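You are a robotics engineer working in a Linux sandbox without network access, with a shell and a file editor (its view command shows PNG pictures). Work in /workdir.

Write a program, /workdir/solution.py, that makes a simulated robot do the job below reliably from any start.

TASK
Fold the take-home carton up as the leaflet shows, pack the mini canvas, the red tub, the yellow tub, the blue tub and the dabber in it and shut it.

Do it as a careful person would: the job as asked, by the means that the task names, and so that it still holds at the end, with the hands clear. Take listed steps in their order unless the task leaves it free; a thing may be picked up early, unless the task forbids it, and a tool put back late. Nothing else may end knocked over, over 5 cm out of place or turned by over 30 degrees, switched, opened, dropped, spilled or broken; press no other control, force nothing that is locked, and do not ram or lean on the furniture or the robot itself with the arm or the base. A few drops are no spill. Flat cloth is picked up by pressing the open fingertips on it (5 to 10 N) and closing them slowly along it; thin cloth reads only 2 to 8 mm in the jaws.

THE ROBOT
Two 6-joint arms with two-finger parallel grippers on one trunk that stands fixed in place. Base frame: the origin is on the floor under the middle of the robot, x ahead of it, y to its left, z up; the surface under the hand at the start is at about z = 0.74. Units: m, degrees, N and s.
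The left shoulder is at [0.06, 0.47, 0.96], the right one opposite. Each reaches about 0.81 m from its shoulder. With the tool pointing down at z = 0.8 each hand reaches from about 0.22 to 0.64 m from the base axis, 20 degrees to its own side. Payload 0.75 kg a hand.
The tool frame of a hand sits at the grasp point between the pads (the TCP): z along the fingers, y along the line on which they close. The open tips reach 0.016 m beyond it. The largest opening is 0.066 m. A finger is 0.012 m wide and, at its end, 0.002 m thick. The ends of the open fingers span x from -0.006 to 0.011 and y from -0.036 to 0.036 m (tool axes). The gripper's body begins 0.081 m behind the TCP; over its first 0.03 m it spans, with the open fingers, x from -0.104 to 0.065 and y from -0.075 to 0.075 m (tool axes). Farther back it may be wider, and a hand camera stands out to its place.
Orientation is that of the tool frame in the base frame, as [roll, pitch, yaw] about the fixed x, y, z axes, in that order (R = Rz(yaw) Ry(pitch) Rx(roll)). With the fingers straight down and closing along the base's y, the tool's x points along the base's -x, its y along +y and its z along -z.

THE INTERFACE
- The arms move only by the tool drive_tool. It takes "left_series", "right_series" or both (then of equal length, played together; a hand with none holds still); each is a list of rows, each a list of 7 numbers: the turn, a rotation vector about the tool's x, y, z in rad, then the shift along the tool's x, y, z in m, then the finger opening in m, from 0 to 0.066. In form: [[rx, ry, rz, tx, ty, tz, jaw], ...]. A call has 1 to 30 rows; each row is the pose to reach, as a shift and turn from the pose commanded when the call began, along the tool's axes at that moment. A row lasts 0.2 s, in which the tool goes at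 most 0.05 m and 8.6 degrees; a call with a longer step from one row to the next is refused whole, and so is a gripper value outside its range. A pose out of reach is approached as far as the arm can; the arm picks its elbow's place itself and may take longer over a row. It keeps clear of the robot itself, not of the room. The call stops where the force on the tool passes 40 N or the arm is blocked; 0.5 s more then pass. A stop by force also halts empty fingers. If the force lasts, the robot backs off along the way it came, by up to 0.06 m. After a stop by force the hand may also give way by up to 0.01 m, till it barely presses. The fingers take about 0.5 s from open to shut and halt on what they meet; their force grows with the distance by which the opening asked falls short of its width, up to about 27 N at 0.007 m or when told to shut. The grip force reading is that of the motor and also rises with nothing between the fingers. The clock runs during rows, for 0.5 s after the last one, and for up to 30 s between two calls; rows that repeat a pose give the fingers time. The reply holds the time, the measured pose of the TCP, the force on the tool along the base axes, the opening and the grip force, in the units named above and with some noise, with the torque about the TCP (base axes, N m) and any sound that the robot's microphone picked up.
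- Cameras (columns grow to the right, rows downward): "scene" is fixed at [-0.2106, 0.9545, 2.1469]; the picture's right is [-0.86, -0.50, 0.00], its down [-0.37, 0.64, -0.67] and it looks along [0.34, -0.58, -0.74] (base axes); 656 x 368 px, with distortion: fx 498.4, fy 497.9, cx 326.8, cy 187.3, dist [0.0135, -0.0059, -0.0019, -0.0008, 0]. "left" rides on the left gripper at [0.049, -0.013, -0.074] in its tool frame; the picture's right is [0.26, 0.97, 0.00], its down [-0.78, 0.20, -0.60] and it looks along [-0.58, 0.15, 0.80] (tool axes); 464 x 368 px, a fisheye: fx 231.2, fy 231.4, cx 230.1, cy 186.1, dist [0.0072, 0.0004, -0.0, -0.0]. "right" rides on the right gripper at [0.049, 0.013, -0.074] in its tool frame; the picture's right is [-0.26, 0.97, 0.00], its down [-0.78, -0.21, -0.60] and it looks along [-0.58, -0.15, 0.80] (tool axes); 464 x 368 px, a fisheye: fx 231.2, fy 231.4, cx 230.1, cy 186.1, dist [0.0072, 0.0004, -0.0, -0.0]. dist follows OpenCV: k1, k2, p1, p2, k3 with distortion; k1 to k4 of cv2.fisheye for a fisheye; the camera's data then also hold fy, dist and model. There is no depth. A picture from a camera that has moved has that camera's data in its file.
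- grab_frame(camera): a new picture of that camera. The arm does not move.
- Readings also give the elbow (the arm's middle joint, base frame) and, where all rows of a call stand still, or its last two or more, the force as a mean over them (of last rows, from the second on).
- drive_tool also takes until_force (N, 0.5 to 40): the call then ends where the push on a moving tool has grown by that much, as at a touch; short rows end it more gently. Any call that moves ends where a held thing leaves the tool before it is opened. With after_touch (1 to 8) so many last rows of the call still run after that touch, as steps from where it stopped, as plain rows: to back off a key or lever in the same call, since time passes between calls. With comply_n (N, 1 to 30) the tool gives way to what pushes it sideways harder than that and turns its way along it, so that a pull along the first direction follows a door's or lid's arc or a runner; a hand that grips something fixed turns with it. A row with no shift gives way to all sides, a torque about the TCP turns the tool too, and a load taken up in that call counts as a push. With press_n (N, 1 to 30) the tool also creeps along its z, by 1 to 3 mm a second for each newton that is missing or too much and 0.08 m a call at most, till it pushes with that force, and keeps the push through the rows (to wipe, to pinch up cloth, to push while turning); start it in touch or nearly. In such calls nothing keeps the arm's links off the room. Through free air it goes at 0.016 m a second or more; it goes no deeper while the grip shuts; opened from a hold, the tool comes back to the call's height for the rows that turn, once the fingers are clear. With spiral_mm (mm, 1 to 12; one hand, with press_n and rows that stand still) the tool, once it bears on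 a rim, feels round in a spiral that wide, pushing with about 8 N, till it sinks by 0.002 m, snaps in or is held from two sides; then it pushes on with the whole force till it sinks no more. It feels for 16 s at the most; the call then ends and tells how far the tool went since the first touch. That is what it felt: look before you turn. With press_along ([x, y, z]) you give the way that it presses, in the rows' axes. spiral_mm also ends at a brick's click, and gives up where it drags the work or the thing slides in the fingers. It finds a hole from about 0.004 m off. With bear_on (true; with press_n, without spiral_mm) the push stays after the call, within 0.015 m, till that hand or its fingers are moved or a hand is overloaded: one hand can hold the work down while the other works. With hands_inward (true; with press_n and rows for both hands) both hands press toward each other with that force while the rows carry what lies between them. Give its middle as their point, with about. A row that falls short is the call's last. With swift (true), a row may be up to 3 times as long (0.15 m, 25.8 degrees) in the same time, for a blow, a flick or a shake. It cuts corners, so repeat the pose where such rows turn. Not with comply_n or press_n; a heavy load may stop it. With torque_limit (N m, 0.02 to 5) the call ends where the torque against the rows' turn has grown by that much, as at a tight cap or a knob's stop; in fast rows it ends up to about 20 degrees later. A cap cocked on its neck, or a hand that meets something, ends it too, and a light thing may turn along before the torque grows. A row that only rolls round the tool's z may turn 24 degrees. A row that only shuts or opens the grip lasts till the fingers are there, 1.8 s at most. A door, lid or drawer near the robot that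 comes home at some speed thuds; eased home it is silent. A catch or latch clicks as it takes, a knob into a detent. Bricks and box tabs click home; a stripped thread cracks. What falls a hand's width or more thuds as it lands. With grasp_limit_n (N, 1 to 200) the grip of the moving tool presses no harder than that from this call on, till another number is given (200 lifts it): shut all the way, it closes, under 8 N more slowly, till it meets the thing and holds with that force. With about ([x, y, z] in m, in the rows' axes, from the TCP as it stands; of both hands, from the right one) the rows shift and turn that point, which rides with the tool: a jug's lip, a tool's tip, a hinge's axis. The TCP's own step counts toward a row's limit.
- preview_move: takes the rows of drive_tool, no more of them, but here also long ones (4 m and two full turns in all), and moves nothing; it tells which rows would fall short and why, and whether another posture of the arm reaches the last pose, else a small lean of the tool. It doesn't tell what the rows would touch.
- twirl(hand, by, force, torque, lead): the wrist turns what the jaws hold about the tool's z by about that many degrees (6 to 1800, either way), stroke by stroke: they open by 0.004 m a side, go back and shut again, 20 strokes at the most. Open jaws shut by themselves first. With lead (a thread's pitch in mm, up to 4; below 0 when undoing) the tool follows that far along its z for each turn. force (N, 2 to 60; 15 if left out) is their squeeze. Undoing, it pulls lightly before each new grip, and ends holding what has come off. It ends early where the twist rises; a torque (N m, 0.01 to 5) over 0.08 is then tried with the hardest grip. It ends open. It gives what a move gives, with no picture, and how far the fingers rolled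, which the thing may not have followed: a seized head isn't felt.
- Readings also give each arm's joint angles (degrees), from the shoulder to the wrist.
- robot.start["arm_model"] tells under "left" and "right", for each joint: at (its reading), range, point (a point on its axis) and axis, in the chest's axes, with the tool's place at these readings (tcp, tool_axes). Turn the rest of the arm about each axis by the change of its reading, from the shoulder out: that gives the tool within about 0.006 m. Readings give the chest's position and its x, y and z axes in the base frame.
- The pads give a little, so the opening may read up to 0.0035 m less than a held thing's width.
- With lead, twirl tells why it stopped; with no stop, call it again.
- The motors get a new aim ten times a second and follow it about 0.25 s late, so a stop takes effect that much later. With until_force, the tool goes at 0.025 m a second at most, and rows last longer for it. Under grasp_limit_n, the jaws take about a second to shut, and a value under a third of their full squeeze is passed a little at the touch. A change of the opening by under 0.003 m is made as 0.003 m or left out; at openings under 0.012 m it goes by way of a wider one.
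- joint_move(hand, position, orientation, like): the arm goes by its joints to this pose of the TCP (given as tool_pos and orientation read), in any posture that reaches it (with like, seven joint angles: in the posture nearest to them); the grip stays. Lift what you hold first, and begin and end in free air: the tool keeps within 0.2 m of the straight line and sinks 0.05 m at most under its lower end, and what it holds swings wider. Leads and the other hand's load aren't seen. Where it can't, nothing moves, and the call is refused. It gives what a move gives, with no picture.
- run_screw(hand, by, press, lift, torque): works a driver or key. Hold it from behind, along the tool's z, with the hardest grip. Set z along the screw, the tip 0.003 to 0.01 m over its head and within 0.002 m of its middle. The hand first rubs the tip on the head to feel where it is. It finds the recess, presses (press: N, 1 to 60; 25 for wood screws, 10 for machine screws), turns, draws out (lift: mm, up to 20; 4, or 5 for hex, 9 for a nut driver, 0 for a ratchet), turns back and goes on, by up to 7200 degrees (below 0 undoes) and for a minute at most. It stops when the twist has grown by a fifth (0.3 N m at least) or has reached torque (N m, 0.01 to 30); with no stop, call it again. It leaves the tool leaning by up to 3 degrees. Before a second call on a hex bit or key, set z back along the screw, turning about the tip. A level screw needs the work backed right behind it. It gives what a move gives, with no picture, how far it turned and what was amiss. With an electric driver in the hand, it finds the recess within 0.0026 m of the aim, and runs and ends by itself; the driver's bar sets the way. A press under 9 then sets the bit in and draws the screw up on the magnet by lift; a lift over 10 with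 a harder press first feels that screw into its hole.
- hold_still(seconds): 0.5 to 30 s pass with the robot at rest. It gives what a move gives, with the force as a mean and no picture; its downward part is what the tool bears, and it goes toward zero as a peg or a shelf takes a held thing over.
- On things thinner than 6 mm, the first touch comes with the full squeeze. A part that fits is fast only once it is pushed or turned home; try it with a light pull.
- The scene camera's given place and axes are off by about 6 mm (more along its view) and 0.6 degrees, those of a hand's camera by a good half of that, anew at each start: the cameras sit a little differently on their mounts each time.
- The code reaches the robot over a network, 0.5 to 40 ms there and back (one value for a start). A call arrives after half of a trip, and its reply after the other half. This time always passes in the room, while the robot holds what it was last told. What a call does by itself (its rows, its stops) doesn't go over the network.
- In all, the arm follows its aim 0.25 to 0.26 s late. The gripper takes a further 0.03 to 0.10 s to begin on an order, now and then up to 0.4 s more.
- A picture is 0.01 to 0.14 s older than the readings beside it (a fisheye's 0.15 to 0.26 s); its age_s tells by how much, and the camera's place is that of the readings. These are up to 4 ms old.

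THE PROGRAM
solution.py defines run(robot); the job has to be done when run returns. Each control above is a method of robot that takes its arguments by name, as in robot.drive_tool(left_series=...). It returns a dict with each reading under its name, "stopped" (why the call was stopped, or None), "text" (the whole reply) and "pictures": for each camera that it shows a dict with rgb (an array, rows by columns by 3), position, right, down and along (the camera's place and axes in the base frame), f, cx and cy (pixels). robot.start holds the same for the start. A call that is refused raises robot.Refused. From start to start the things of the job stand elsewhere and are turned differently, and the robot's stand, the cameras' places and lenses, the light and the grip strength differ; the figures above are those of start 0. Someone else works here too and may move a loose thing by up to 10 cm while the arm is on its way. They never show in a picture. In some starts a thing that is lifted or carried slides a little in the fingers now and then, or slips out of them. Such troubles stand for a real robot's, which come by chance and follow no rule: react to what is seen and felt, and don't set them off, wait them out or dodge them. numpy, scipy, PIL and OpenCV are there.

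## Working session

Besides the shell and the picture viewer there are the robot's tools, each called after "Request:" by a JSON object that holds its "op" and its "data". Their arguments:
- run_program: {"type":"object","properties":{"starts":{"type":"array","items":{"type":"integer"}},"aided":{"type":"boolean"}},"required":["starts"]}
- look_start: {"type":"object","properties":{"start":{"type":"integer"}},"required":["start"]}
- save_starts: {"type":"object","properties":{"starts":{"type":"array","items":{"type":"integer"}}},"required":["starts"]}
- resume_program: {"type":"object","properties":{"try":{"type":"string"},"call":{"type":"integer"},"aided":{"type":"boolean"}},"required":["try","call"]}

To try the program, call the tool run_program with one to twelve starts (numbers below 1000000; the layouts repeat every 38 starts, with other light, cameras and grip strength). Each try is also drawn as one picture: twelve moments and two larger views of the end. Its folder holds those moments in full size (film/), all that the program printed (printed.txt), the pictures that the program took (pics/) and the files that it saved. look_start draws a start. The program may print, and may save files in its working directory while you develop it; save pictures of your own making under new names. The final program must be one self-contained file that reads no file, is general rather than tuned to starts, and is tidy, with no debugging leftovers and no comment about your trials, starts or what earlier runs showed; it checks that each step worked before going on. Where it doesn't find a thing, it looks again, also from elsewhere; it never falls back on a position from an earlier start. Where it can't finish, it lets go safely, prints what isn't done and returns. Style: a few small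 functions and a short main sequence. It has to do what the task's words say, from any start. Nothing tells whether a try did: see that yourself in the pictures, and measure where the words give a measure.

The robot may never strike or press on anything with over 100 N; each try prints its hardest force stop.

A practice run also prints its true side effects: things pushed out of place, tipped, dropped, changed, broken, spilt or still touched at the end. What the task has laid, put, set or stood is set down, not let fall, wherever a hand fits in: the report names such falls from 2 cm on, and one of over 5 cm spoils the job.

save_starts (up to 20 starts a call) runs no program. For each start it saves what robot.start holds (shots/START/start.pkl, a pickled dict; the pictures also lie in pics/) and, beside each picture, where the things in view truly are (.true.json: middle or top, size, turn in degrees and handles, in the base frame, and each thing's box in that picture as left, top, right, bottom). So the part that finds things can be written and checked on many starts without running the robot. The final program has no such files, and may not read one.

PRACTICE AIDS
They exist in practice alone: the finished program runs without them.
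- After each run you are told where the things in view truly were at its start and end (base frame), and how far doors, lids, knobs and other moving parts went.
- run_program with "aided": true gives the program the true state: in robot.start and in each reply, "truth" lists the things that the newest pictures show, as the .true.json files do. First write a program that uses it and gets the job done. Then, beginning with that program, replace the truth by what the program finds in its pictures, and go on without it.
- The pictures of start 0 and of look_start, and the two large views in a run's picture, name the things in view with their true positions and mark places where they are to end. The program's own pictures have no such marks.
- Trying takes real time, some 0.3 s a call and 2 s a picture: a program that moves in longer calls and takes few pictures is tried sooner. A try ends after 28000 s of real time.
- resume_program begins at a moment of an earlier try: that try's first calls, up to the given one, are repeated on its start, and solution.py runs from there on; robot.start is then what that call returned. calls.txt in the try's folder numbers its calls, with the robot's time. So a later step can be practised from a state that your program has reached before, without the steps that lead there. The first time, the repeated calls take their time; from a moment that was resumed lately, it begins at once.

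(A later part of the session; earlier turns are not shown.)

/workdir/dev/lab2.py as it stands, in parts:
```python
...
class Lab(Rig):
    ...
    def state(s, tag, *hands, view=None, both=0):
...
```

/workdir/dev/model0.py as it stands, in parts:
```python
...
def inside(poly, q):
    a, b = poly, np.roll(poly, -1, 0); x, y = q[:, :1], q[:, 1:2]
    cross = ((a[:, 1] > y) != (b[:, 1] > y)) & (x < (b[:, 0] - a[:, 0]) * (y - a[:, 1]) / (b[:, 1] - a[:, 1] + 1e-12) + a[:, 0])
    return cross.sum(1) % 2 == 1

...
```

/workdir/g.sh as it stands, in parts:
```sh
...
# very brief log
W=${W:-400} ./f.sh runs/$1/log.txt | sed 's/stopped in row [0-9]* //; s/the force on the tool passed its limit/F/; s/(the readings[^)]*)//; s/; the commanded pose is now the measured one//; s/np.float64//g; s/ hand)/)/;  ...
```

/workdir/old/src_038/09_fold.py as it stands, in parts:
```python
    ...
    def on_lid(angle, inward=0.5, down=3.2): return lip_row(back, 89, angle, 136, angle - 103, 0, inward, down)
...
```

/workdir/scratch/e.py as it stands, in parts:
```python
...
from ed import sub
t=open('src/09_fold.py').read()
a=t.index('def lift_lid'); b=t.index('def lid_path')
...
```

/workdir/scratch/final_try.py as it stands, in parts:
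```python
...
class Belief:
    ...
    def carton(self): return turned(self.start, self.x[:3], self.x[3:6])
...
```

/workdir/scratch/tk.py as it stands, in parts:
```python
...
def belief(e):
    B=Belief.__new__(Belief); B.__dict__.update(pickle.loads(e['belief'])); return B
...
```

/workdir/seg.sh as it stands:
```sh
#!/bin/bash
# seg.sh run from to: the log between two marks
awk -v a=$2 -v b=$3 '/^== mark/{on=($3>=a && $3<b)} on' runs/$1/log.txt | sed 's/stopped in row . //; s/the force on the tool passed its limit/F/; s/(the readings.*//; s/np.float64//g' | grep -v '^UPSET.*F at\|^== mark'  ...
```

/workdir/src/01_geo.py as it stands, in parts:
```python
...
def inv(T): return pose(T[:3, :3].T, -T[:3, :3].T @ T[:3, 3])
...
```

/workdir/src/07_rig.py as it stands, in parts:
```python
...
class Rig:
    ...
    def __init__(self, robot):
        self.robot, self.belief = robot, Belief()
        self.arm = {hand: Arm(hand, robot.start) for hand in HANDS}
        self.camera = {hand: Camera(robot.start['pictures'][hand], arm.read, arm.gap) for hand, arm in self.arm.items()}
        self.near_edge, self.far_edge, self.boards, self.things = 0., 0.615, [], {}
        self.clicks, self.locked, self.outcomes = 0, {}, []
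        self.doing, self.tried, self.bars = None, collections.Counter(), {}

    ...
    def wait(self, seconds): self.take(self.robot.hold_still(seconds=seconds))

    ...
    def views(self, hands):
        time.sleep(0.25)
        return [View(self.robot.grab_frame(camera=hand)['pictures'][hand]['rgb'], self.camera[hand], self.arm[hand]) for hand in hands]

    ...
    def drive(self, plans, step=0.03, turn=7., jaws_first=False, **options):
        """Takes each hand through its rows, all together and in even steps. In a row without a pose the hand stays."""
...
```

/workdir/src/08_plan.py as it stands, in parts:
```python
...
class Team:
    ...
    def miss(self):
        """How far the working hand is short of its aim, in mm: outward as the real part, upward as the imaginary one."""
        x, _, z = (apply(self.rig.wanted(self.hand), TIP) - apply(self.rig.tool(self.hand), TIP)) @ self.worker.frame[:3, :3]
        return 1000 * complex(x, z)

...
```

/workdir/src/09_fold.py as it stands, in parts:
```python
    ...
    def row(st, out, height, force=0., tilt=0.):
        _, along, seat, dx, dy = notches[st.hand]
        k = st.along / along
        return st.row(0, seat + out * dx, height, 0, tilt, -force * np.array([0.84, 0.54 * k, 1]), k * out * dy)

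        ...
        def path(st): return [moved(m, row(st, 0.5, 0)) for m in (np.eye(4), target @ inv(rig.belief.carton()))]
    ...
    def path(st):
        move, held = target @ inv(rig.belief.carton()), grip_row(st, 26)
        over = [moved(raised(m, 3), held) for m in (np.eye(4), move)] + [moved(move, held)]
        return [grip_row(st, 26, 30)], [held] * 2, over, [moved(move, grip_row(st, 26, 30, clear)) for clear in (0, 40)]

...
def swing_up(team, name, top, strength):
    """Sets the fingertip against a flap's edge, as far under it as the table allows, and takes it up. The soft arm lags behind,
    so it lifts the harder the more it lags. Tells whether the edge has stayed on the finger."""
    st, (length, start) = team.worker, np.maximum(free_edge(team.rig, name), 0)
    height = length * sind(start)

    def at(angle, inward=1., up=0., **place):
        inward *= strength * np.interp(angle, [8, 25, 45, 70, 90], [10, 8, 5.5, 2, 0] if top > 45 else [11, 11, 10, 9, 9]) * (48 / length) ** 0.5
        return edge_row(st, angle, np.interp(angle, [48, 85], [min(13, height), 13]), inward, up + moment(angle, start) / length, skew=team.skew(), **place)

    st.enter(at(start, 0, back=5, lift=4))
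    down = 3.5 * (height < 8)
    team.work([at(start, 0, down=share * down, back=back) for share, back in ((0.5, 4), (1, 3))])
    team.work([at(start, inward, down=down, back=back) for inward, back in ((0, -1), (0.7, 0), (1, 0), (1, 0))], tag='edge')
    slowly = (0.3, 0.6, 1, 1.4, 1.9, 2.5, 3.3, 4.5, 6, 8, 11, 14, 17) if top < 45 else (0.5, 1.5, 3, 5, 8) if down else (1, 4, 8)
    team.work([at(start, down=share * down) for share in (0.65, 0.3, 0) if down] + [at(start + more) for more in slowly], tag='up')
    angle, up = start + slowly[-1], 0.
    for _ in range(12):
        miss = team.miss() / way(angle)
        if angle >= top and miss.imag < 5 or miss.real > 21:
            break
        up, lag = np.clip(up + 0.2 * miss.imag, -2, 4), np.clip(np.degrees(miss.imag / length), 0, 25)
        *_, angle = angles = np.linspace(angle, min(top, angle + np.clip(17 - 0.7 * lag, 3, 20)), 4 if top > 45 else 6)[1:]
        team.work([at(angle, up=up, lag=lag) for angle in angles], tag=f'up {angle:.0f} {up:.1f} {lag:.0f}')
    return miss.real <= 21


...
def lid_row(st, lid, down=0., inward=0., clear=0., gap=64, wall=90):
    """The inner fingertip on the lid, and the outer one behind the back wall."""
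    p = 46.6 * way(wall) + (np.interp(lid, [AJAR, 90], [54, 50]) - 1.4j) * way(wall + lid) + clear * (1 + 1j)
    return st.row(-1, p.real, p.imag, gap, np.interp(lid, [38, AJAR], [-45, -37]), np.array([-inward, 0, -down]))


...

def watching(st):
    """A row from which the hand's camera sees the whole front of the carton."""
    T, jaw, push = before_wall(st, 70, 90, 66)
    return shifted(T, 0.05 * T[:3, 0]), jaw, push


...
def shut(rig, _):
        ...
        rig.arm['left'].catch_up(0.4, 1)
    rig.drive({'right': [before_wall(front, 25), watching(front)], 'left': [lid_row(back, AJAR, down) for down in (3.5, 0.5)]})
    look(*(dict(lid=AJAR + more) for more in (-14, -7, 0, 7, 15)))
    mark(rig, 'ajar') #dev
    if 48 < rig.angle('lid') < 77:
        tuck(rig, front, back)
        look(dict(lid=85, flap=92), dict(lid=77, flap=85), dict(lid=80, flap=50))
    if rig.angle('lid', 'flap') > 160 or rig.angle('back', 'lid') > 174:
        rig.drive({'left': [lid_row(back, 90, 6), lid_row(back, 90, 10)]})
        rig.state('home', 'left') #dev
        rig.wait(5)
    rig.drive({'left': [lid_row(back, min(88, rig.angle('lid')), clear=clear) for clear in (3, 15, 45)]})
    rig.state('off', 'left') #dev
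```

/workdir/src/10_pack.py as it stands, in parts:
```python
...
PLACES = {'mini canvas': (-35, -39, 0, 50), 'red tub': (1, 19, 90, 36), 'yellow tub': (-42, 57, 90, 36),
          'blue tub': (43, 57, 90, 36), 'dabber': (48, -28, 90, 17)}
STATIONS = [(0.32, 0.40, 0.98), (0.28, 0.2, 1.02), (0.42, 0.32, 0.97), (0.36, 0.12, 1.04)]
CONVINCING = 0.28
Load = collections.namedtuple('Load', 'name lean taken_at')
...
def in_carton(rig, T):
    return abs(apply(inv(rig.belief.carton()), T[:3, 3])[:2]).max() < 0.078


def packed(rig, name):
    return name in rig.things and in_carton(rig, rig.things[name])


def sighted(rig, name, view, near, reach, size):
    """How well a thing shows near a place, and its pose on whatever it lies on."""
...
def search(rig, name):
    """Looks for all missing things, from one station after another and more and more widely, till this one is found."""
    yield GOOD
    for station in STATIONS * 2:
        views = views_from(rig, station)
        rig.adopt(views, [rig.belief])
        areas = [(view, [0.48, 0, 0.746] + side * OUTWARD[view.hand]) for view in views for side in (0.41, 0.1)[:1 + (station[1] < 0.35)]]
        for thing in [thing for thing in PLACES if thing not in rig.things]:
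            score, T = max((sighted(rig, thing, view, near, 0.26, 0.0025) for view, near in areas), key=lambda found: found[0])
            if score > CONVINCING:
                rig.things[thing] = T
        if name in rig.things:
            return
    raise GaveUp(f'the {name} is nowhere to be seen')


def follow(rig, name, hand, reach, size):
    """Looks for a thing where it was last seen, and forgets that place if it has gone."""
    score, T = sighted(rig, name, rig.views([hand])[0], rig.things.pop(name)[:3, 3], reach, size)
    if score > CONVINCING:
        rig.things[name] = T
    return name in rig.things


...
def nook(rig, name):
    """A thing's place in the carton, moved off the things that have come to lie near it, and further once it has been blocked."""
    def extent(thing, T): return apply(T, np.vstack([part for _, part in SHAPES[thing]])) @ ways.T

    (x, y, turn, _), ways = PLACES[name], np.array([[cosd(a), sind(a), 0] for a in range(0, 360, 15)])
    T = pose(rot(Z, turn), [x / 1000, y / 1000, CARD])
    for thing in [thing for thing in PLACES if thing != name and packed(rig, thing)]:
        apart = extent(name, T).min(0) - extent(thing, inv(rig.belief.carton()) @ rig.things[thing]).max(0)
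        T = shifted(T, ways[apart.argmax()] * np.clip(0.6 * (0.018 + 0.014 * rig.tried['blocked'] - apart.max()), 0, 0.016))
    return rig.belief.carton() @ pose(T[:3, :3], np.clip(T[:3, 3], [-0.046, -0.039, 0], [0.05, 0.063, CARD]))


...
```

View /workdir/scratch/a.png

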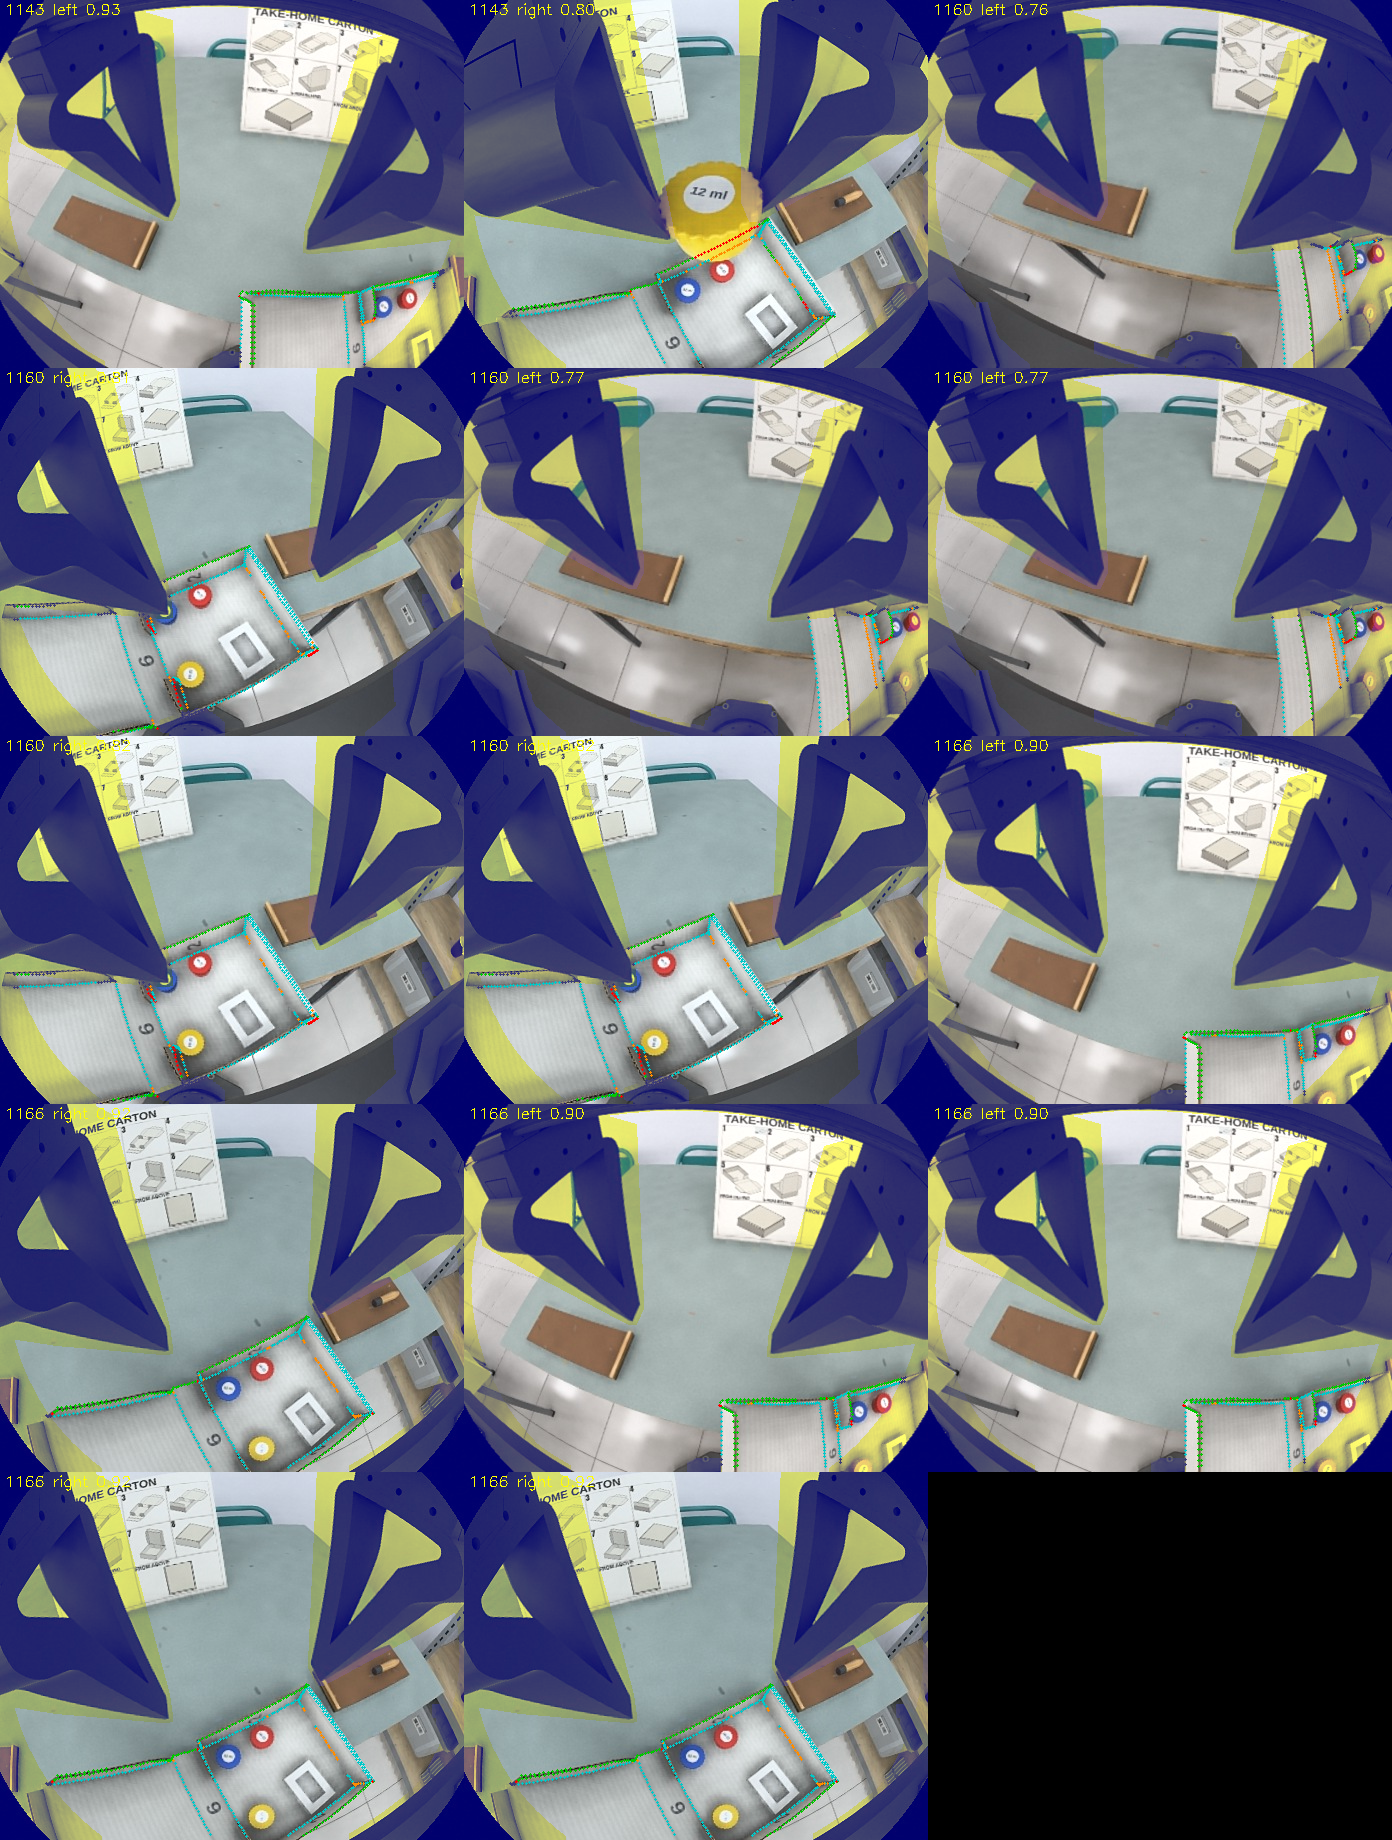

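```bash
cd /workdir && grep -l "nothing is in the jaws\|landed on something" runs/0[3-5]*/log.txt; grep -h "UPSET" runs/05[06]*/log.txt | sed 's/UPSET [0-9]* //; s/row [0-9]*/row/; s/at [0-9]* N.*//' | sort | uniq -c | sort -rn; grep -n -B3 -A12 "nothing is in the jaws" runs/0[45]*/log.txt | cut -c1-190 | head -90
```

```text
runs/043_start8/log.txt
runs/045_start6/log.txt
     38 stopped in row (left hand): the force on the tool passed its limit 
     16 stopped in row (right hand): the force on the tool passed its limit 
     13 a pose was out of reach
      8 the carton does not look as expected
      2 the holding hand has landed on an edge
runs/043_start8/log.txt-397-  -> 631 t=833 [ 0.416 -0.079] -1
runs/043_start8/log.txt-398-== mark 631 mini canvas
runs/043_start8/log.txt-399-ACT mini canvas place 4
runs/043_start8/log.txt:400:UPSET 632 nothing is in the jaws
runs/043_start8/log.txt-401- see 639 lr 0.86 0.84x153 0.86x296 top+5 inner-5 flap+5 wingR-4 mm+8
runs/043_start8/log.txt-402-  -> 639 t=841 [ 0.414 -0.078] -1
runs/043_start8/log.txt-403-== mark 639 mini canvas
runs/043_start8/log.txt-404-ACT mini canvas search 4
runs/043_start8/log.txt-405- see 642 lr 0.61 0.00x0 0.61x41 top+5 inner-5 flap+5 mm+8
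runs/043_start8/log.txt-406- sighted mini canvas -0.03 [0.45  0.39  0.746] -162 true [0.498, -0.349, 0.754] 101.0
runs/043_start8/log.txt-407- sighted mini canvas 0.64 [ 0.49  -0.35   0.746] 102 true [0.498, -0.349, 0.754] 101.0
runs/043_start8/log.txt-408-  -> 642 t=844 [ 0.414 -0.079] -1
runs/043_start8/log.txt-409-== mark 642 mini canvas
runs/043_start8/log.txt-410-ACT mini canvas pick 14.4
runs/043_start8/log.txt-411- pick mini canvas right lean 0 take 13.6 put 14.4
runs/043_start8/log.txt-412- sighted mini canvas 0.64 [ 0.49  -0.346  0.746] 102 true [0.498, -0.349, 0.754] 101.0
--
runs/045_start6/log.txt-361-  -> 580 t=765 [ 0.396 -0.083] 1 top=90(82) inner=90(97)
runs/045_start6/log.txt-362-== mark 580 mini canvas
runs/045_start6/log.txt-363-ACT mini canvas place 4
runs/045_start6/log.txt:364:UPSET 581 nothing is in the jaws
runs/045_start6/log.txt-365- see 588 lr 0.90 0.88x188 0.90x316 top+9 inner-7 flap+4
runs/045_start6/log.txt-366-  -> 588 t=773 [ 0.396 -0.083] 1 top=90(82) inner=91(97)
runs/045_start6/log.txt-367-== mark 588 mini canvas
runs/045_start6/log.txt-368-ACT mini canvas search 4
runs/045_start6/log.txt-369- see 591 lr 0.77 0.68x10 0.77x54 top+9 inner-7 flap+4
runs/045_start6/log.txt-370- sighted mini canvas -0.03 [0.4725 0.4    0.746 ] -132 true [0.521, -0.46, 0.754] -170.0
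runs/045_start6/log.txt-371- sighted mini canvas 0.62 [ 0.5125 -0.46    0.74  ] -168 true [0.521, -0.46, 0.754] -170.0
runs/045_start6/log.txt-372-  -> 591 t=776 [ 0.395 -0.084] 1 top=90(82) inner=91(97)
runs/045_start6/log.txt-373-== mark 591 mini canvas
runs/045_start6/log.txt-374-ACT mini canvas pick 14.4
runs/045_start6/log.txt-375- pick mini canvas right lean 0 take 14.6 put 14.4
runs/045_start6/log.txt-376- sighted mini canvas 0.67 [ 0.5165 -0.462   0.74  ] -168 true [0.521, -0.46, 0.754] -170.0
```

```bash
cd /workdir && python3 - <<'E'
import sys; sys.path.insert(0,'scratch'); from ed import sub
sub('07_rig.py',"self.near_edge, self.far_edge, self.boards, self.things = 0., 0.615, [], {}","self.near_edge, self.far_edge, self.boards, self.things, self.inside = 0., 0.615, [], {}, {}")
sub('10_pack.py',"[:2]).max() < 0.078","[:2]).max() < 0.094")
sub('10_pack.py','''    return name in rig.things and in_carton(rig, rig.things[name])
''','''    return name in rig.inside


def note(rig, name, score, T):
    """Keeps the place of a thing that has been made out; that of a packed one in the carton's frame, so that it moves along."""
    if score > CONVINCING and in_carton(rig, T):
        rig.inside[name] = inv(rig.belief.carton()) @ T
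    elif score > CONVINCING:
        rig.things[name] = T
''')
sub('10_pack.py','''        for thing in [thing for thing in PLACES if thing not in rig.things]:
            score, T = max((sighted(rig, thing, view, near, 0.26, 0.0025) for view, near in areas), key=lambda found: found[0])
            if score > CONVINCING:
                rig.things[thing] = T
        if name in rig.things:
''','''        for thing in [thing for thing in PLACES if thing not in rig.things and not packed(rig, thing)]:
            note(rig, thing, *max((sighted(rig, thing, view, near, 0.26, 0.0025) for view, near in areas), key=lambda found: found[0]))
        if name in rig.things or packed(rig, name):
''')
sub('10_pack.py','''    score, T = sighted(rig, name, rig.views([hand])[0], rig.things.pop(name)[:3, 3], reach, size)
    if score > CONVINCING:
        rig.things[name] = T
    return name in rig.things
''','''    note(rig, name, *sighted(rig, name, rig.views([hand])[0], rig.things.pop(name)[:3, 3], reach, size))
    return name in rig.things
''')
sub('10_pack.py','''    for thing in [thing for thing in PLACES if thing != name and packed(rig, thing)]:
        apart = extent(name, T).min(0) - extent(thing, inv(rig.belief.carton()) @ rig.things[thing]).max(0)
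''','''    for thing, there in rig.inside.items():
        apart = extent(name, T).min(0) - extent(thing, there).max(0)
''')
sub('10_pack.py',"CONVINCING = 0.28","CONVINCING = 0.3")
sub('09_fold.py','''        rig.drive({'left': [lid_row(back, 90, 6), lid_row(back, 90, 10)]})
        rig.state('home', 'left') #dev
        rig.wait(5)
''','''        rig.drive({'left': [lid_row(back, 90, 6)], 'right': [on_lid(front, 85)]})
        rig.drive({'left': [lid_row(back, 90, 8)] * 3, 'right': [on_lid(front, *at) for at in ((58, 0), (46, 2), (44, 6))]}, 0.012)
        rig.state('home', 'left', 'right', both=1) #dev
        rig.wait(5)
        rig.drive({'right': [on_lid(front, 47), on_lid(front, 70), watching(front)]})
''')
sub('09_fold.py','''def watching(st):''','''def on_lid(st, z, down=0.):
    return st.row(1, -30, z, 0, -34, -down * Z)


def watching(st):''')
E
grep -n "wingL lift\|^UPSET\|stances\|here" runs/056_start77/log.txt | sed -n 20,60p | cut -c1-200; W=200 ./seg.sh 056_start77 447 580 | head -100
```

```text
246: here 1.2; (0,0,0) 1.0 (-1,0,0) 4.9
248: stances sideL r along 20 lean 8 tilt 0 side 1 score 13.9;
254: stances wingR l along 220 lean 0 tilt -7 side -1 score 6.5; wingR r along 205 lean 15 tilt 30 side -1 score 4.9;
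274: stances wingR l along 280 lean -8 tilt -10 side -1 score 10.8; wingR r along 175 lean 30 tilt 0 side 1 score 10.8;
285:ACT wingL lift 2.7
286: stances wingL l along 220 lean 0 tilt -7 side 1 score 2.7; wingL r along 190 lean -30 tilt 0 side -1 score 4.4;
290:UPSET 464 a pose was out of reach
294:ACT wingL lift 2.8
295: stances wingL l along 220 lean 0 tilt -7 side -1 score 2.8; wingL r along 190 lean -30 tilt 0 side -1 score 6.4;
298:UPSET 479 a pose was out of reach
302:ACT wingL lift 2.2
303: stances wingL l along 220 lean 0 tilt -7 side -1 score 4.5; wingL r along 190 lean -42 tilt -15 side -1 score 2.2;
313:UPSET 506 a pose was out of reach
317: here -1.6; (0,0,0) 4.9
319: stances sideR r along 20 lean 8 tilt 0 side 1 score 13.9;
324:ACT wingL lift 5.3
325: stances wingL l along 220 lean 8 tilt -7 side -1 score 7.9; wingL r along 190 lean -30 tilt 0 side -1 score 5.3;
330:UPSET 537 stopped in row 4 (left hand): the force on the tool passed its limit at 40 N (the readings are from after the stop); the commanded pose is now the measured one
334:ACT wingL lift 4.8
335: stances wingL l along 220 lean 8 tilt -7 side -1 score 7.6; wingL r along 190 lean -30 tilt 0 side -1 score 4.8;
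339:UPSET 557 stopped in row 4 (left hand): the force on the tool passed its limit at 40 N (the readings are from after the stop); the commanded pose is now the measured one
343:ACT wingL lift 2.1
344: stances wingL l along 220 lean 8 tilt -7 side 1 score 5.6; wingL r along 190 lean -42 tilt -15 side -1 score 2.1;
348:UPSET 578 stopped in row 4 (left hand): the force on the tool passed its limit at 40 N (the readings are from after the stop); the commanded pose is now the measured one
352:ACT wingL lift 1.9
353: stances wingL l along 220 lean 0 tilt -7 side 1 score 6.9; wingL r along 190 lean -42 tilt -15 side -1 score 1.9;
371: stances wingL l along 295 lean 8 tilt 0 side 1 score 11.0; wingL r along 195 lean -30 tilt -15 side -1 score 8.4;
383: stances flap l along 0 lean 0 tilt -7 side 1 score 7.5; flap r along 0 lean 0 tilt 30 side 1 score 5.1;
405: stances flap l along 0 lean 30 tilt -10 side 1 score 9.1; flap r along 0 lean 0 tilt 30 side 1 score 5.2;
417: here -4.8; (0,0,0) 8.0
419: stances sideL l along 45 lean 8 tilt 0 side -1 score 14.2;
425: stances flap l along 0 lean -8 tilt 0 side 1 score 6.9; sideL r along -30 lean 0 tilt 0 side 1 score 14.3;
434: stances back l along 0 lean 0 tilt 0 side 1 score 2.5; sideL r along -30 lean -30 tilt 0 side -1 score 9.5;
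437:UPSET 728 stopped in row 2 (left hand): the force on the tool passed its limit at 41 N (the readings are from after the stop); the commanded pose is now the measured one
442: stances back l along 0 lean -8 tilt 0 side 1 score 2.9; sideL r along -30 lean -30 tilt 0 side -1 score 10.3;
539: stances front r along 0 lean 0 tilt 0 side -1 score 13.6; back l along 0 lean 0 tilt 0 side 1 score 14.4;
ACT wingL lift 2.7
 stances wingL l along 220 lean 0 tilt -7 side 1 score 2.7; wingL r along 190 lean -30 tilt 0 side -1 score 4.4;
 see 459 lr 0.86 0.89x75 0.86x250 
 see 463 l 0.89 0.89x76 
   !! 464 left hand out of reach: row 2 (row 2: the arm would meet the robot's body; short by 0.007 m and 0.0 degrees)
UPSET 464 a pose was out of reach
 see 471 lr 0.91 0.92x150 0.91x323 top+10 inner-11
  -> 471 t=608 [ 0.374 -0.127] 1 top=90(79) inner=89(100)
ACT wingL lift 2.8
 stances wingL l along 220 lean 0 tilt -7 side -1 score 2.8; wingL r along 190 lean -30 tilt 0 side -1 score 6.4;
 see 474 lr 0.86 0.83x177 0.86x301 
 see 478 l 0.82 0.82x171 
UPSET 479 a pose was out of reach
 see 486 lr 0.91 0.93x151 0.91x320 top+10 inner-11
  -> 486 t=625 [ 0.378 -0.121] 1 top=90(79) inner=89(100)
ACT wingL lift 2.2
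 stances wingL l along 220 lean 0 tilt -7 side -1 score 4.5; wingL r along 190 lean -42 tilt -15 side -1 score 2.2;
 see 489 lr 0.88 0.87x175 0.88x354 
 see 493 l 0.86 0.86x163 
 see 496 l 0.84 0.84x121 
 #500 edge /12 | l [-99 221  5] e[-2 -0 3] F[-20 11 26] gap 65.5/7 | hold 28 | | [0.378, -0.107, 0.742] 1.0 0
 #501 up /12 | l [-99 221  6] e[-3 -0 -7] F[-17  4 -8] gap 65.5/8 | hold 29 | wingL=3 | [0.378, -0.107, 0.742] 1.0 0
 #502 up 26 1.6 11 /12 | l [-98 221 12] e[-5 0 -8] F[-18  2 -9] gap 66.0/9 | hold 29 | wingL=11 | [0.378, -0.107, 0.742] 1.0 0
 #503 up 34 3.4 13 /12 | l [-95 221 20] e[-5 -0 -5] F[-19  7 -5] gap 66.0/8 | hold 28 | wingL=23 | [0.378, -0.107, 0.742] 1.0 0
 #504 up 42 4.0 10 /12 | l [-94 221 24] e[-6 -0 -6] F[-22  8 -3] gap 66.0/9 | hold 30 | wingL=29 | [0.378, -0.107, 0.742] 1.0 0
 #505 up 42 4.0 12 /12 | l [-48 229 36] e[38 8 7] F[-0 4 -4] gap 62.1/0 | hold 30 | wingL=8 | [0.378, -0.107, 0.742] 1.0 0
UPSET 506 a pose was out of reach
 see 513 lr 0.92 0.91x149 0.92x322 top+11 inner-10 wingL+6
  -> 513 t=659 [ 0.371 -0.121] 2 top=90(79) inner=89(100) wingL=13(7)
 here -1.6; (0,0,0) 4.9
MOVE carry [ 0.39  -0.135] -1
 stances sideR r along 20 lean 8 tilt 0 side 1 score 13.9;
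 see 515 r 0.80 0.80x176 top+10 inner-10
 see 523 lr 0.88 0.88x44 0.88x214 top+11 inner-9
  -> 523 t=672 [ 0.393 -0.135] -1 top=90(79) inner=91(100)
ACT wingL lift 5.3
 stances wingL l along 220 lean 8 tilt -7 side -1 score 7.9; wingL r along 190 lean -30 tilt 0 side -1 score 5.3;
 see 526 lr 0.85 0.85x170 0.85x293 
 see 530 l 0.84 0.84x165 
 see 533 l 0.81 0.81x134 
   !! 537 (left hand): F at 40 N ; 
 see 544 lr 0.92 0.93x142 0.92x316 top+10 inner-10
  -> 544 t=694 [ 0.396 -0.13 ] -2 top=90(79) inner=89(100)
ACT wingL lift 4.8
 stances wingL l along 220 lean 8 tilt -7 side -1 score 7.6; wingL r along 190 lean -30 tilt 0 side -1 score 4.8;
 see 547 lr 0.87 0.86x163 0.87x281 
 see 550 l 0.82 0.82x158 
 see 553 l 0.85 0.85x130 
 see 564 lr 0.92 0.93x146 0.92x289 top+11 inner-10 wingL+5
  -> 564 t=716 [ 0.4   -0.122] -2 top=90(79) inner=90(100)
ACT wingL lift 2.1
 stances wingL l along 220 lean 8 tilt -7 side 1 score 5.6; wingL r along 190 lean -42 tilt -15 side -1 score 2.1;
 see 567 lr 0.88 0.92x73 0.88x221 
 see 571 l 0.89 0.89x74 
 see 574 l 0.89 0.89x64 
 see 585 lr 0.93 0.94x148 0.93x282 top+11 inner-10
  -> 585 t=739 [ 0.404 -0.114] -2 top=90(79) inner=90(100)
```

```bash
cd /workdir && grep -n "== mark.*front" runs/056_start81/log.txt | tr '\n' ' '; awk '/ACT front lift 6.8/,/ACT front crease_lip/' runs/056_start81/log.txt | grep -v "^ see\|^==" | cut -c1-170 | awk 'NR<=75'
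```

```text
148:== mark 238 front 166:== mark 277 front 183:== mark 316 front 199:== mark 354 front 216:== mark 392 front 233:== mark 430 front 250:== mark 469 front 266:== mark 507 front 276:== mark 525 front 292:== mark 564 front 308:== mark 603 front 325:== mark 641 front 332:== mark 651 front 348:== mark 677 front 359:== mark 690 front 395:== mark 739 front ACT front lift 6.8
 stances front r along 0 lean 0 tilt -7 side -1 score 12.2; front l along 0 lean -15 tilt 30 side -1 score 6.8;
 #252 edge /13 | r [-0 -166  4] e[-0 -1 1] F[-2 -11 20] gap 62.9/4 | hold 28 | bearL=97 | [0.468, -0.103, 0.741] 25.0 0
 #253 up /13 | r [-4 -162  26] e[-4 -1 -7] F[4 -11 -3] gap 63.4/5 | hold 29 | front=6 top=7 inner=7 | [0.467, -0.103, 0.741] 24.0 0
 #254 up 32 1.4 4 /13 | r [-6 -126  49] e[-5 24 -6] F[6 -4 -1] gap 62.6/2 | hold 30 | front=14 top=45 inner=14 | [0.467, -0.103, 0.741] 24.0 0
 #262 edge /13 | r [-2 -157  8] e[-2 3 -7] F[6 -8 6] gap 62.8/3 | hold 31 | front=0 top=22 inner=3 | [0.467, -0.103, 0.741] 24.0 0
 #263 up /13 | r [-8 -138  15] e[-7 18 -12] F[11 -4 -4] gap 62.3/2 | hold 28 | front=8 top=36 inner=8 | [0.467, -0.103, 0.741] 24.0 0
 #271 edge /13 | r [-6 -156  8] e[-5 4 -7] F[1 -8 7] gap 62.8/3 | hold 29 | front=-0 top=24 inner=3 | [0.467, -0.103, 0.741] 24.0 0
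 #272 up /13 | r [-11 -137  13] e[-11 18 -14] F[7 -3 -5] gap 62.3/1 | hold 29 | front=7 top=36 inner=8 | [0.467, -0.103, 0.741] 24.0 0
  -> 277 t=378 [ 0.472 -0.091] 25 front=9(0) top=2(19) inner=4(2)
ACT front lift 7.7
 stances front r along 0 lean 8 tilt -7 side -1 score 9.9; front l along 0 lean 0 tilt 30 side -1 score 7.7;
 #291 edge /11 | r [ 3 -161  8] e[-2 -0 -3] F[1 -9 9] gap 62.9/4 | hold 28 | front=-0 top=16 inner=0 sideL=78 | [0.469, -0.104, 0.741] 24.0 0
 #292 up /11 | r [-6 -140  12] e[-10 17 -12] F[8 -5 -5] gap 62.4/2 | hold 27 | front=6 top=36 inner=8 | [0.469, -0.104, 0.741] 24.0 0
 #293 up 34 1.1 3 /11 | r [-7 -124  33] e[-11 21 -14] F[2 -2 -6] gap 62.2/1 | hold 27 | front=21 | [0.469, -0.105, 0.741] 24.0 0
 #301 edge /12 | r [-1 -135  16] e[-6 21 -9] F[-1 -3 3] gap 62.2/1 | hold 29 | front=12 top=33 | [0.469, -0.104, 0.741] 24.0 0
 #302 up /12 | r [-7 -128  20] e[-11 22 -17] F[6 -2 -5] gap 62.2/1 | hold 27 | front=18 | [0.469, -0.104, 0.741] 24.0 0
 #310 edge /13 | r [-4 -131  15] e[-8 25 -11] F[1 -2 3] gap 62.2/1 | hold 29 | front=13 | [0.469, -0.104, 0.741] 24.0 0
 #311 up /13 | r [-9 -125  21] e[-13 25 -17] F[9 -3 -6] gap 62.2/0 | hold 29 | front=19 | [0.469, -0.104, 0.741] 24.0 0
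  -> 316 t=415 [ 0.474 -0.093] 25 top=5(19)
ACT front lift 8.1
 stances front r along 0 lean 8 tilt -7 side -1 score 10.0; front l along 0 lean 0 tilt 30 side -1 score 8.1;
 #330 edge /14 | r [-5 -143  10] e[-9 14 -10] F[2 -3 4] gap 62.3/1 | hold 28 | front=10 top=28 inner=6 | [0.472, -0.107, 0.741] 24.0 0
 #331 up /14 | r [-9 -136  17] e[-13 16 -16] F[8 -3 -5] gap 62.2/1 | hold 28 | front=16 | [0.472, -0.107, 0.741] 24.0 0
 #339 edge /14 | r [-0 -140  16] e[-5 16 -8] F[1 -3 3] gap 62.3/2 | hold 29 | front=11 top=31 | [0.471, -0.107, 0.741] 24.0 0
 #340 up /14 | r [-6 -134  21] e[-10 17 -15] F[0 -2 -6] gap 62.2/1 | hold 28 | front=17 | [0.471, -0.107, 0.741] 24.0 0
 #348 edge /14 | r [-1 -138  14] e[-6 18 -9] F[0 -4 3] gap 62.3/1 | hold 29 | front=12 | [0.471, -0.107, 0.741] 24.0 0
 #349 up /14 | r [-6 -131  20] e[-10 20 -15] F[4 -2 -5] gap 62.2/1 | hold 30 | front=18 top=32 | [0.471, -0.107, 0.741] 24.0 0
  -> 354 t=451 [ 0.478 -0.096] 25 top=7(19)
ACT front lift 5.4
 stances front r along 0 lean 8 tilt -7 side -1 score 9.5; front l along 0 lean 15 tilt 30 side 1 score 5.4;
 #368 edge /14 | r [-4 -138  11] e[-8 19 -10] F[-2 -2 2] gap 62.2/1 | hold 30 | front=11 top=30 | [0.476, -0.113, 0.741] 24.0 0
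 #369 up /14 | r [-9 -132  17] e[-13 21 -16] F[3 -2 -6] gap 62.2/1 | hold 31 | front=17 | [0.475, -0.114, 0.741] 24.0 0
 #377 edge /14 | r [ 1 -137  16] e[-4 20 -8] F[2 -4 3] gap 62.3/2 | hold 29 | front=12 top=32 | [0.475, -0.114, 0.741] 24.0 0
 #378 up /14 | r [-5 -130  21] e[-9 21 -15] F[8 -3 -6] gap 62.2/1 | hold 31 | front=18 | [0.475, -0.114, 0.741] 24.0 0
 #386 edge /14 | r [-1 -132  15] e[-5 25 -8] F[2 -3 3] gap 62.2/1 | hold 30 | front=14 top=34 inner=8 | [0.475, -0.113, 0.741] 24.0 0
 #387 up /14 | r [-6 -126  19] e[-10 25 -16] F[10 -2 -6] gap 62.2/1 | hold 29 | front=19 | [0.475, -0.114, 0.741] 24.0 0
  -> 392 t=490 [ 0.479 -0.106] 26 top=7(19)
ACT front lift 5.1
 stances front r along 0 lean 16 tilt -7 side -1 score 5.1; front l along 0 lean 0 tilt 30 side 1 score 6.6;
 #406 edge /13 | r [-5 -142  10] e[-9 16 -11] F[2 -4 3] gap 62.4/2 | hold 30 | front=9 top=31 | [0.482, -0.121, 0.741] 24.0 0
 #407 up /13 | r [-7 -136  19] e[-11 16 -15] F[8 -3 -4] gap 62.2/1 | hold 27 | front=15 | [0.481, -0.121, 0.741] 24.0 0
 #415 edge /13 | r [-2 -134  14] e[-7 22 -9] F[1 -4 3] gap 62.3/1 | hold 29 | top=33 | [0.481, -0.122, 0.741] 24.0 0
 #416 up /13 | r [-7 -128  20] e[-11 23 -16] F[11 -3 -7] gap 62.2/1 | hold 31 | front=20 | [0.481, -0.122, 0.741] 24.0 0
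 #424 edge /13 | r [-2 -132  13] e[-6 25 -9] F[1 -2 3] gap 62.2/1 | hold 27 | front=14 | [0.481, -0.122, 0.741] 24.0 0
 #425 up /13 | r [-6 -125  18] e[-10 26 -16] F[11 -2 -6] gap 62.2/0 | hold 28 | front=20 | [0.481, -0.122, 0.741] 24.0 0
  -> 430 t=526 [ 0.483 -0.112] 26 top=8(18) back=4(0)
ACT front lift 5.2
 stances front r along 0 lean 16 tilt -7 side -1 score 5.2; front l along 0 lean 15 tilt 30 side 1 score 5.6;
 #444 edge /12 | r [-3 -145  12] e[-7 12 -10] F[1 -4 4] gap 62.3/1 | hold 29 | front=10 top=27 inner=5 | [0.483, -0.125, 0.741] 24.0 0
 #445 up /12 | r [-6 -139  21] e[-10 14 -13] F[11 -3 -5] gap 62.2/1 | hold 28 | front=16 top=29 | [0.483, -0.126, 0.741] 24.0 0
 #446 up 40 1.3 4 /12 | r [-7 -124  41] e[-11 15 -14] F[5 -2 -5] gap 62.2/1 | hold 28 | front=26 top=34 inner=8 | [0.483, -0.126, 0.741] 24.0 0
 #454 edge /13 | r [-1 -141  15] e[-5 15 -9] F[0 -3 2] gap 62.2/2 | hold 27 | front=13 top=27 inner=5 | [0.483, -0.126, 0.741] 24.0 0
 #455 up /13 | r [-6 -133  22] e[-10 18 -14] F[6 -2 -5] gap 62.2/0 | hold 28 | front=20 | [0.483, -0.126, 0.741] 24.0 0
 #463 edge /13 | r [-1 -141  15] e[-5 15 -8] F[1 -4 3] gap 62.3/2 | hold 26 | front=13 | [0.483, -0.126, 0.741] 24.0 0
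 #464 up /13 | r [-5 -133  22] e[-10 19 -14] F[10 -3 -6] gap 62.2/1 | hold 28 | front=20 top=30 | [0.483, -0.126, 0.741] 24.0 0
  -> 469 t=564 [ 0.485 -0.117] 25 top=9(18)
ACT front lift 3.9
 stances front r along 0 lean 8 tilt -7 side -1 score 5.8; front l along 0 lean 0 tilt 30 side 1 score 3.9;
 #483 edge /13 | r [-3 -138  13] e[-8 18 -10] F[2 -3 3] gap 62.2/2 | hold 30 | front=14 | [0.486, -0.133, 0.741] 24.0 0
 #484 up /13 | r [-9 -130  18] e[-13 21 -18] F[10 -2 -5] gap 62.2/1 | hold 28 | front=20 | [0.486, -0.133, 0.741] 24.0 0
 #492 edge /13 | r [-0 -134  15] e[-5 22 -7] F[2 -3 3] gap 62.2/1 | hold 29 | front=16 | [0.486, -0.133, 0.741] 24.0 0
 #493 up /13 | r [-8 -129  18] e[-11 23 -17] F[6 -3 -5] gap 62.2/1 | hold 29 | front=20 | [0.486, -0.133, 0.741] 24.0 0
 #501 edge /13 | r [-4 -130  12] e[-8 27 -10] F[3 -5 3] gap 62.2/1 | hold 33 | front=17 top=32 inner=7 | [0.486, -0.133, 0.741] 24.0 0
 #502 up /13 | r [-9 -123  16] e[-13 29 -18] F[9 -2 -7] gap 62.0/0 | hold 29 | front=23 | [0.486, -0.133, 0.741] 24.0 0
  -> 507 t=600 [ 0.49  -0.123] 25 top=10(18)
ACT front lift 4.9
 stances front r along 0 lean 16 tilt -7 side -1 score 5.1; front l along 0 lean 0 tilt 42 side 1 score 4.9;
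UPSET 518 the carton does not look as expected
  -> 525 t=620 [ 0.494 -0.128] 25
ACT front lift 4.3
 stances front r along 0 lean 16 tilt -7 side -1 score 4.7; front l along 0 lean 0 tilt 42 side -1 score 4.3;
 #540 edge /15 | r [-2 -149  4] e[-7 11 -9] F[0 -7 6] gap 62.5/2 | hold 28 | front=8 top=24 inner=4 | [0.495, -0.142, 0.741] 24.0 0
 #541 up /15 | r [-8 -133  11] e[-12 22 -16] F[11 -3 -5] gap 62.2/1 | hold 30 | front=17 top=29 inner=6 | [0.495, -0.142, 0.741] 24.0 0
 #549 edge /15 | r [-1 -133  14] e[-5 23 -9] F[2 -3 2] gap 62.2/1 | hold 27 | front=16 top=31 | [0.495, -0.142, 0.741] 24.0 0
```

```bash
cd /workdir && python3 - <<'E'
import sys; sys.path.insert(0,'scratch'); from ed import sub
sub('09_fold.py',"    angle, up = start + slowly[-1], 0.\n","    angle, up, astray = start + slowly[-1], 0., 21 if down else max(21, 0.4 * length)\n")
sub('09_fold.py',"or miss.real > 21:","or miss.real > astray:")
sub('09_fold.py',"    return miss.real <= 21\n","    return miss.real <= astray\n")
E
cat r.sh b.sh; ls dev; grep -n "== mark" runs/056_start85/log.txt | tail -4; W=200 ./seg.sh 056_start93 340 445 | head -120
```

```text
#!/bin/bash
# r.sh try call "OPT" files...
T=$1; N=$2; shift 2; /workdir/b.sh "$@"
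python3 - <<PY
import pickle,glob
S=pickle.load(open(sorted(glob.glob('/workdir/runs/$T*'))[0]+'/states.pkl','rb'))
open('/workdir/solution.py','a').write('\nRESUME=($N,%r)\n'%S[$N])
PY
#!/bin/bash
# b.sh "OPT dict" [extra dev files]: development build
cd /workdir; O=${1:-"{}"}; shift; { cat src/[01]*.py; echo; echo "OPT = $O"; cat dev/lab2.py; for f in "$@"; do cat dev/$f; done; } > solution.py; python3 -m py_compile solution.py
act1.py
act10.py
act11.py
act2.py
act3.py
act4.py
act5.py
act6.py
act7.py
act8.py
act9.py
cam0.py
core0.py
e1.py
e2.py
e3.py
e4.py
e5.py
e6.py
e7.py
e8.py
e9.py
el.py
eye1.py
f1.py
f2.py
f3.py
f4.py
f5.py
f6.py
f7.py
f8.py
g1.py
g2.py
g3.py
g4.py
g5.py
g6.py
geo1.py
h1.py
h2.py
i0.py
i1.py
i2.py
i3.py
j1.py
k1.py
k2.py
kin0.py
lab0.py
lab1.py
lab2.py
m1.py
model0.py
p1.py
p2.py
p3.py
p4.py
probe.py
raw.py
rig1.py
rig2.py
t_ear.py
t_from.py
t_look.py
t_score.py
t_seat.py
t_shut.py
t_start.py
track0.py
track1.py
view0.py
which.py
420:== mark 650 dabber
428:== mark 658 lid
438:== mark 672 ajar
452:== mark 687 end
ACT front crease_lip 2.3
 stances front r along 0 lean -8 tilt 26 side -1 score 2.3;
 see 349 r 0.76 0.76x311 top-7 inner+4
 #354 grip | r [-6 -125  37] e[-1 3 1] F[-4 -1 2] gap 2.9/14 | front=48 top=12 inner=1 fearL=76 sideR=75 fearR=75 | [0.413, -0.056, 0.742] -5.0 0
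 #355 down | r [-6 -141  8] e[-1 2 -0] F[-2 0 6] gap 5.4/14 | front=6 top=43 inner=5 | [0.413, -0.056, 0.742] -5.0 0
 #356 bend | r [-6 -143  6] e[-1 -1 -1] F[-8 -8 10] gap 2.9/13 | front=0 top=107 | [0.414, -0.059, 0.742] -6.0 0
 see 361 lr 0.92 0.93x112 0.92x297 top+6 inner-7
  -> 361 t=475 [ 0.414 -0.057] -5 front=13(13) top=66(60) inner=-6(1)
ACT front roll_front 7.7
 stances front r along 0 lean 0 tilt 0 side -1 score 14.2; front l along 0 lean 0 tilt 42 side -1 score 7.7;
 see 364 rl 0.85 0.83x248 0.85x442 inner-4
 see 367 r 0.82 0.82x250 
   !! 370 (right hand): F at 40 N ; 
 see 377 lr 0.91 0.94x172 0.91x345 
  -> 377 t=494 [ 0.422 -0.064] -5 top=60(60) sideR=75(nan)
ACT front roll_front 7.7
 stances front r along 0 lean 0 tilt 0 side -1 score 10.9; front l along 0 lean 0 tilt 42 side -1 score 7.7;
 see 380 rl 0.85 0.82x249 0.85x445 
 see 382 r 0.80 0.80x256 
 see 392 lr 0.92 0.95x163 0.92x341 
  -> 392 t=512 [ 0.428 -0.072] -5 inner=-1(1)
ACT front roll_front 5.2
 stances front r along 0 lean 8 tilt 0 side -1 score 9.0; front l along -40 lean 42 tilt 0 side -1 score 5.2;
 see 395 rl 0.89 0.85x217 0.89x405 
 see 397 r 0.85 0.85x223 sideL+5
 see 408 lr 0.85 0.85x171 0.85x349 front+8 top-7 inner-4 sideL+4 wingL+4
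  -> 408 t=530 [ 0.432 -0.078] -5 front=28(20) top=53(60)
ACT front roll_front 5.2
 stances front r along 0 lean -8 tilt 0 side -1 score 7.8; front l along 0 lean 15 tilt 30 side 1 score 5.2;
 see 411 rl 0.81 0.71x230 0.81x433 
 see 414 r 0.73 0.73x238 
 #418 wall /7 | r [-3 -118  37] e[2 5 8] F[-2 -4 -6] gap 0.0/26 | hold 23 | front=62 top=60 inner=1 sideL=72 fearL=79 fearR=80 | [0.434, -0.087, 0.741] -5.0 0
 #419 wall /7 | r [-5 -100  38] e[-0 -2 -1] F[-7 -9 -0] gap 0.0/25 | hold 22 | front=88 top=52 fearL=102 fearR=101 | [0.434, -0.087, 0.741] -5.0 0
 #420 wall /7 | r [-6 -98 39] e[-1 0 -0] F[-5 -8 2] gap 0.0/26 | hold 22 | front=92 fearL=107 fearR=105 | [0.434, -0.087, 0.741] -5.0 0
 see 423 r 0.63 0.63x121 top+7
 see 423 r 0.65 0.65x141 front+4 top+7
 #426 over /9 | r [-7 -122  52] e[-2 4 2] F[-6 -3 5] gap 55.8/0 | hold 23 | front=59 top=66 fearL=78 fearR=78 | [0.434, -0.087, 0.741] -5.0 0
 #427 over /9 | r [-7 -96 48] e[-2 2 -1] F[-8 -5 5] gap 47.9/0 | hold 23 | front=76 top=72 fearL=96 fearR=95 | [0.434, -0.087, 0.741] -5.0 0
 #428 over /9 | r [-6 -94 48] e[-1 -1 -3] F[-3 -2 -3] gap 41.0/0 | hold 24 | front=79 inner=3 sideL=75 fearL=103 fearR=102 | [0.434, -0.087, 0.741] -5.0 0
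 #429 over /9 | r [-5 -89 45] e[-0 1 -2] F[-3 -1 10] gap 32.0/4 | hold 23 | front=90 top=81 sideL=85 fearL=120 fearR=119 | [0.434, -0.087, 0.741] -5.0 0
 #430 over /9 | r [-5 -94 44] e[0 -6 -2] F[-7 -12 26] gap 27.7/1 | hold 21 | front=84 top=96 sideL=92 fearL=112 fearR=111 | [0.434, -0.087, 0.741] -5.0 0
 #431 over /10 | r [-5 -86 43] e[-0 -1 -3] F[7 -8 12] gap 30.6/2 | hold 28 | front=91 top=90 inner=5 | [0.434, -0.087, 0.741] -5.0 0
 #432 over /10 | r [-10 -87 46] e[-4 -1 -5] F[3 -11  6] gap 45.4/3 | hold 28 | top=64 inner=2 fearL=96 fearR=96 | [0.434, -0.087, 0.741] -5.0 0
 #433 over /10 | r [-9 -85 42] e[-4 -1 -6] F[-2 -12 -4] gap 40.0/4 | hold 27 | top=80 fearL=94 fearR=94 | [0.434, -0.087, 0.741] -5.0 0
   !! 434 (right hand): the held thing left the tool; 
 #435 over /10 | r [-8 -87 38] e[-2 -2 -5] F[0 -4 -1] gap 28.8/2 | hold 18 | top=97 inner=17 fearL=90 fearR=90 | [0.434, -0.087, 0.741] -5.0 0
 #436 over /13 | r [-6 -87 19] e[-1 -4 -5] F[-6 -7 7] gap 29.2/2 | hold 22 | inner=49 sideL=90 | [0.434, -0.087, 0.741] -5.0 0
 #437 over /13 | r [-3 -85  4] e[2 -3 -1] F[-8 -10  8] gap 31.0/4 | hold 21 | inner=55 | [0.434, -0.086, 0.741] -5.0 0
 #438 over /14 | r [-3 -85  3] e[2 -3 -0] F[-9 -14  8] gap 31.0/4 | hold 23 | | [0.434, -0.086, 0.741] -5.0 0
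 #439 pinch /14 | r [-3 -91  3] e[2 -1 -0] F[7 6 -4] gap 18.4/15 | hold 23 | front=89 top=79 inner=89 | [0.435, -0.086, 0.741] -5.0 0
 #440 jaw 12.9 0.0 /14 | r [-3 -93  3] e[2 -3 -0] F[7 7 -4] gap 15.1/11 | hold 22 | top=73 inner=99 | [0.435, -0.086, 0.741] -5.0 0
   !! 442 heard: click, click
 #442 jaw 9.8 0.0 /15 | r [-3 -96  3] e[2 -4 0] F[8 6 -1] gap 9.7/3 | hold 21 | top=80 | [0.434, -0.086, 0.741] -5.0 0
 #443 jaw 6.7 0.0 /15 | r [-3 -96  4] e[2 -3 0] F[3 3 0] gap 8.3/22 | hold 23 | | [0.434, -0.086, 0.741] -5.0 0
 #444 jaw 8.7 0.0 /15 | r [-3 -96  4] e[2 -2 0] F[1 -1 -0] gap 9.4/3 | hold 23 | | [0.434, -0.086, 0.741] -5.0 0
 #445 jaw 5.5 0.0 /15 | r [-3 -96  3] e[2 -3 0] F[0 1 0] gap 8.6/18 | hold 24 | | [0.434, -0.086, 0.741] -5.0 0
 #446 jaw 8.7 0.0 /15 | r [-3 -96  3] e[2 -3 0] F[-1 -0 0] gap 12.6/0 | hold 24 | top=82 inner=97 | [0.434, -0.086, 0.741] -5.0 0
 #447 up /15 | r [-5 -97 88] e[0 -3 -0] F[0 -0 -5] gap 65.9/0 | hold 24 | | [0.434, -0.086, 0.741] -5.0 0
 see 451 lr 0.91 0.91x175 0.91x232 top+7 inner-7
  -> 451 t=586 [ 0.437 -0.081] -4 front=91(89) top=89(83) inner=89(96) sideL=89(89) fearL=90(90) sideR=90(nan) fearR=90(90)
DONE 0 586
```

```bash
cd /workdir && ./b.sh "dict(log=1,until=2200)"
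```

```text
(no output)
```

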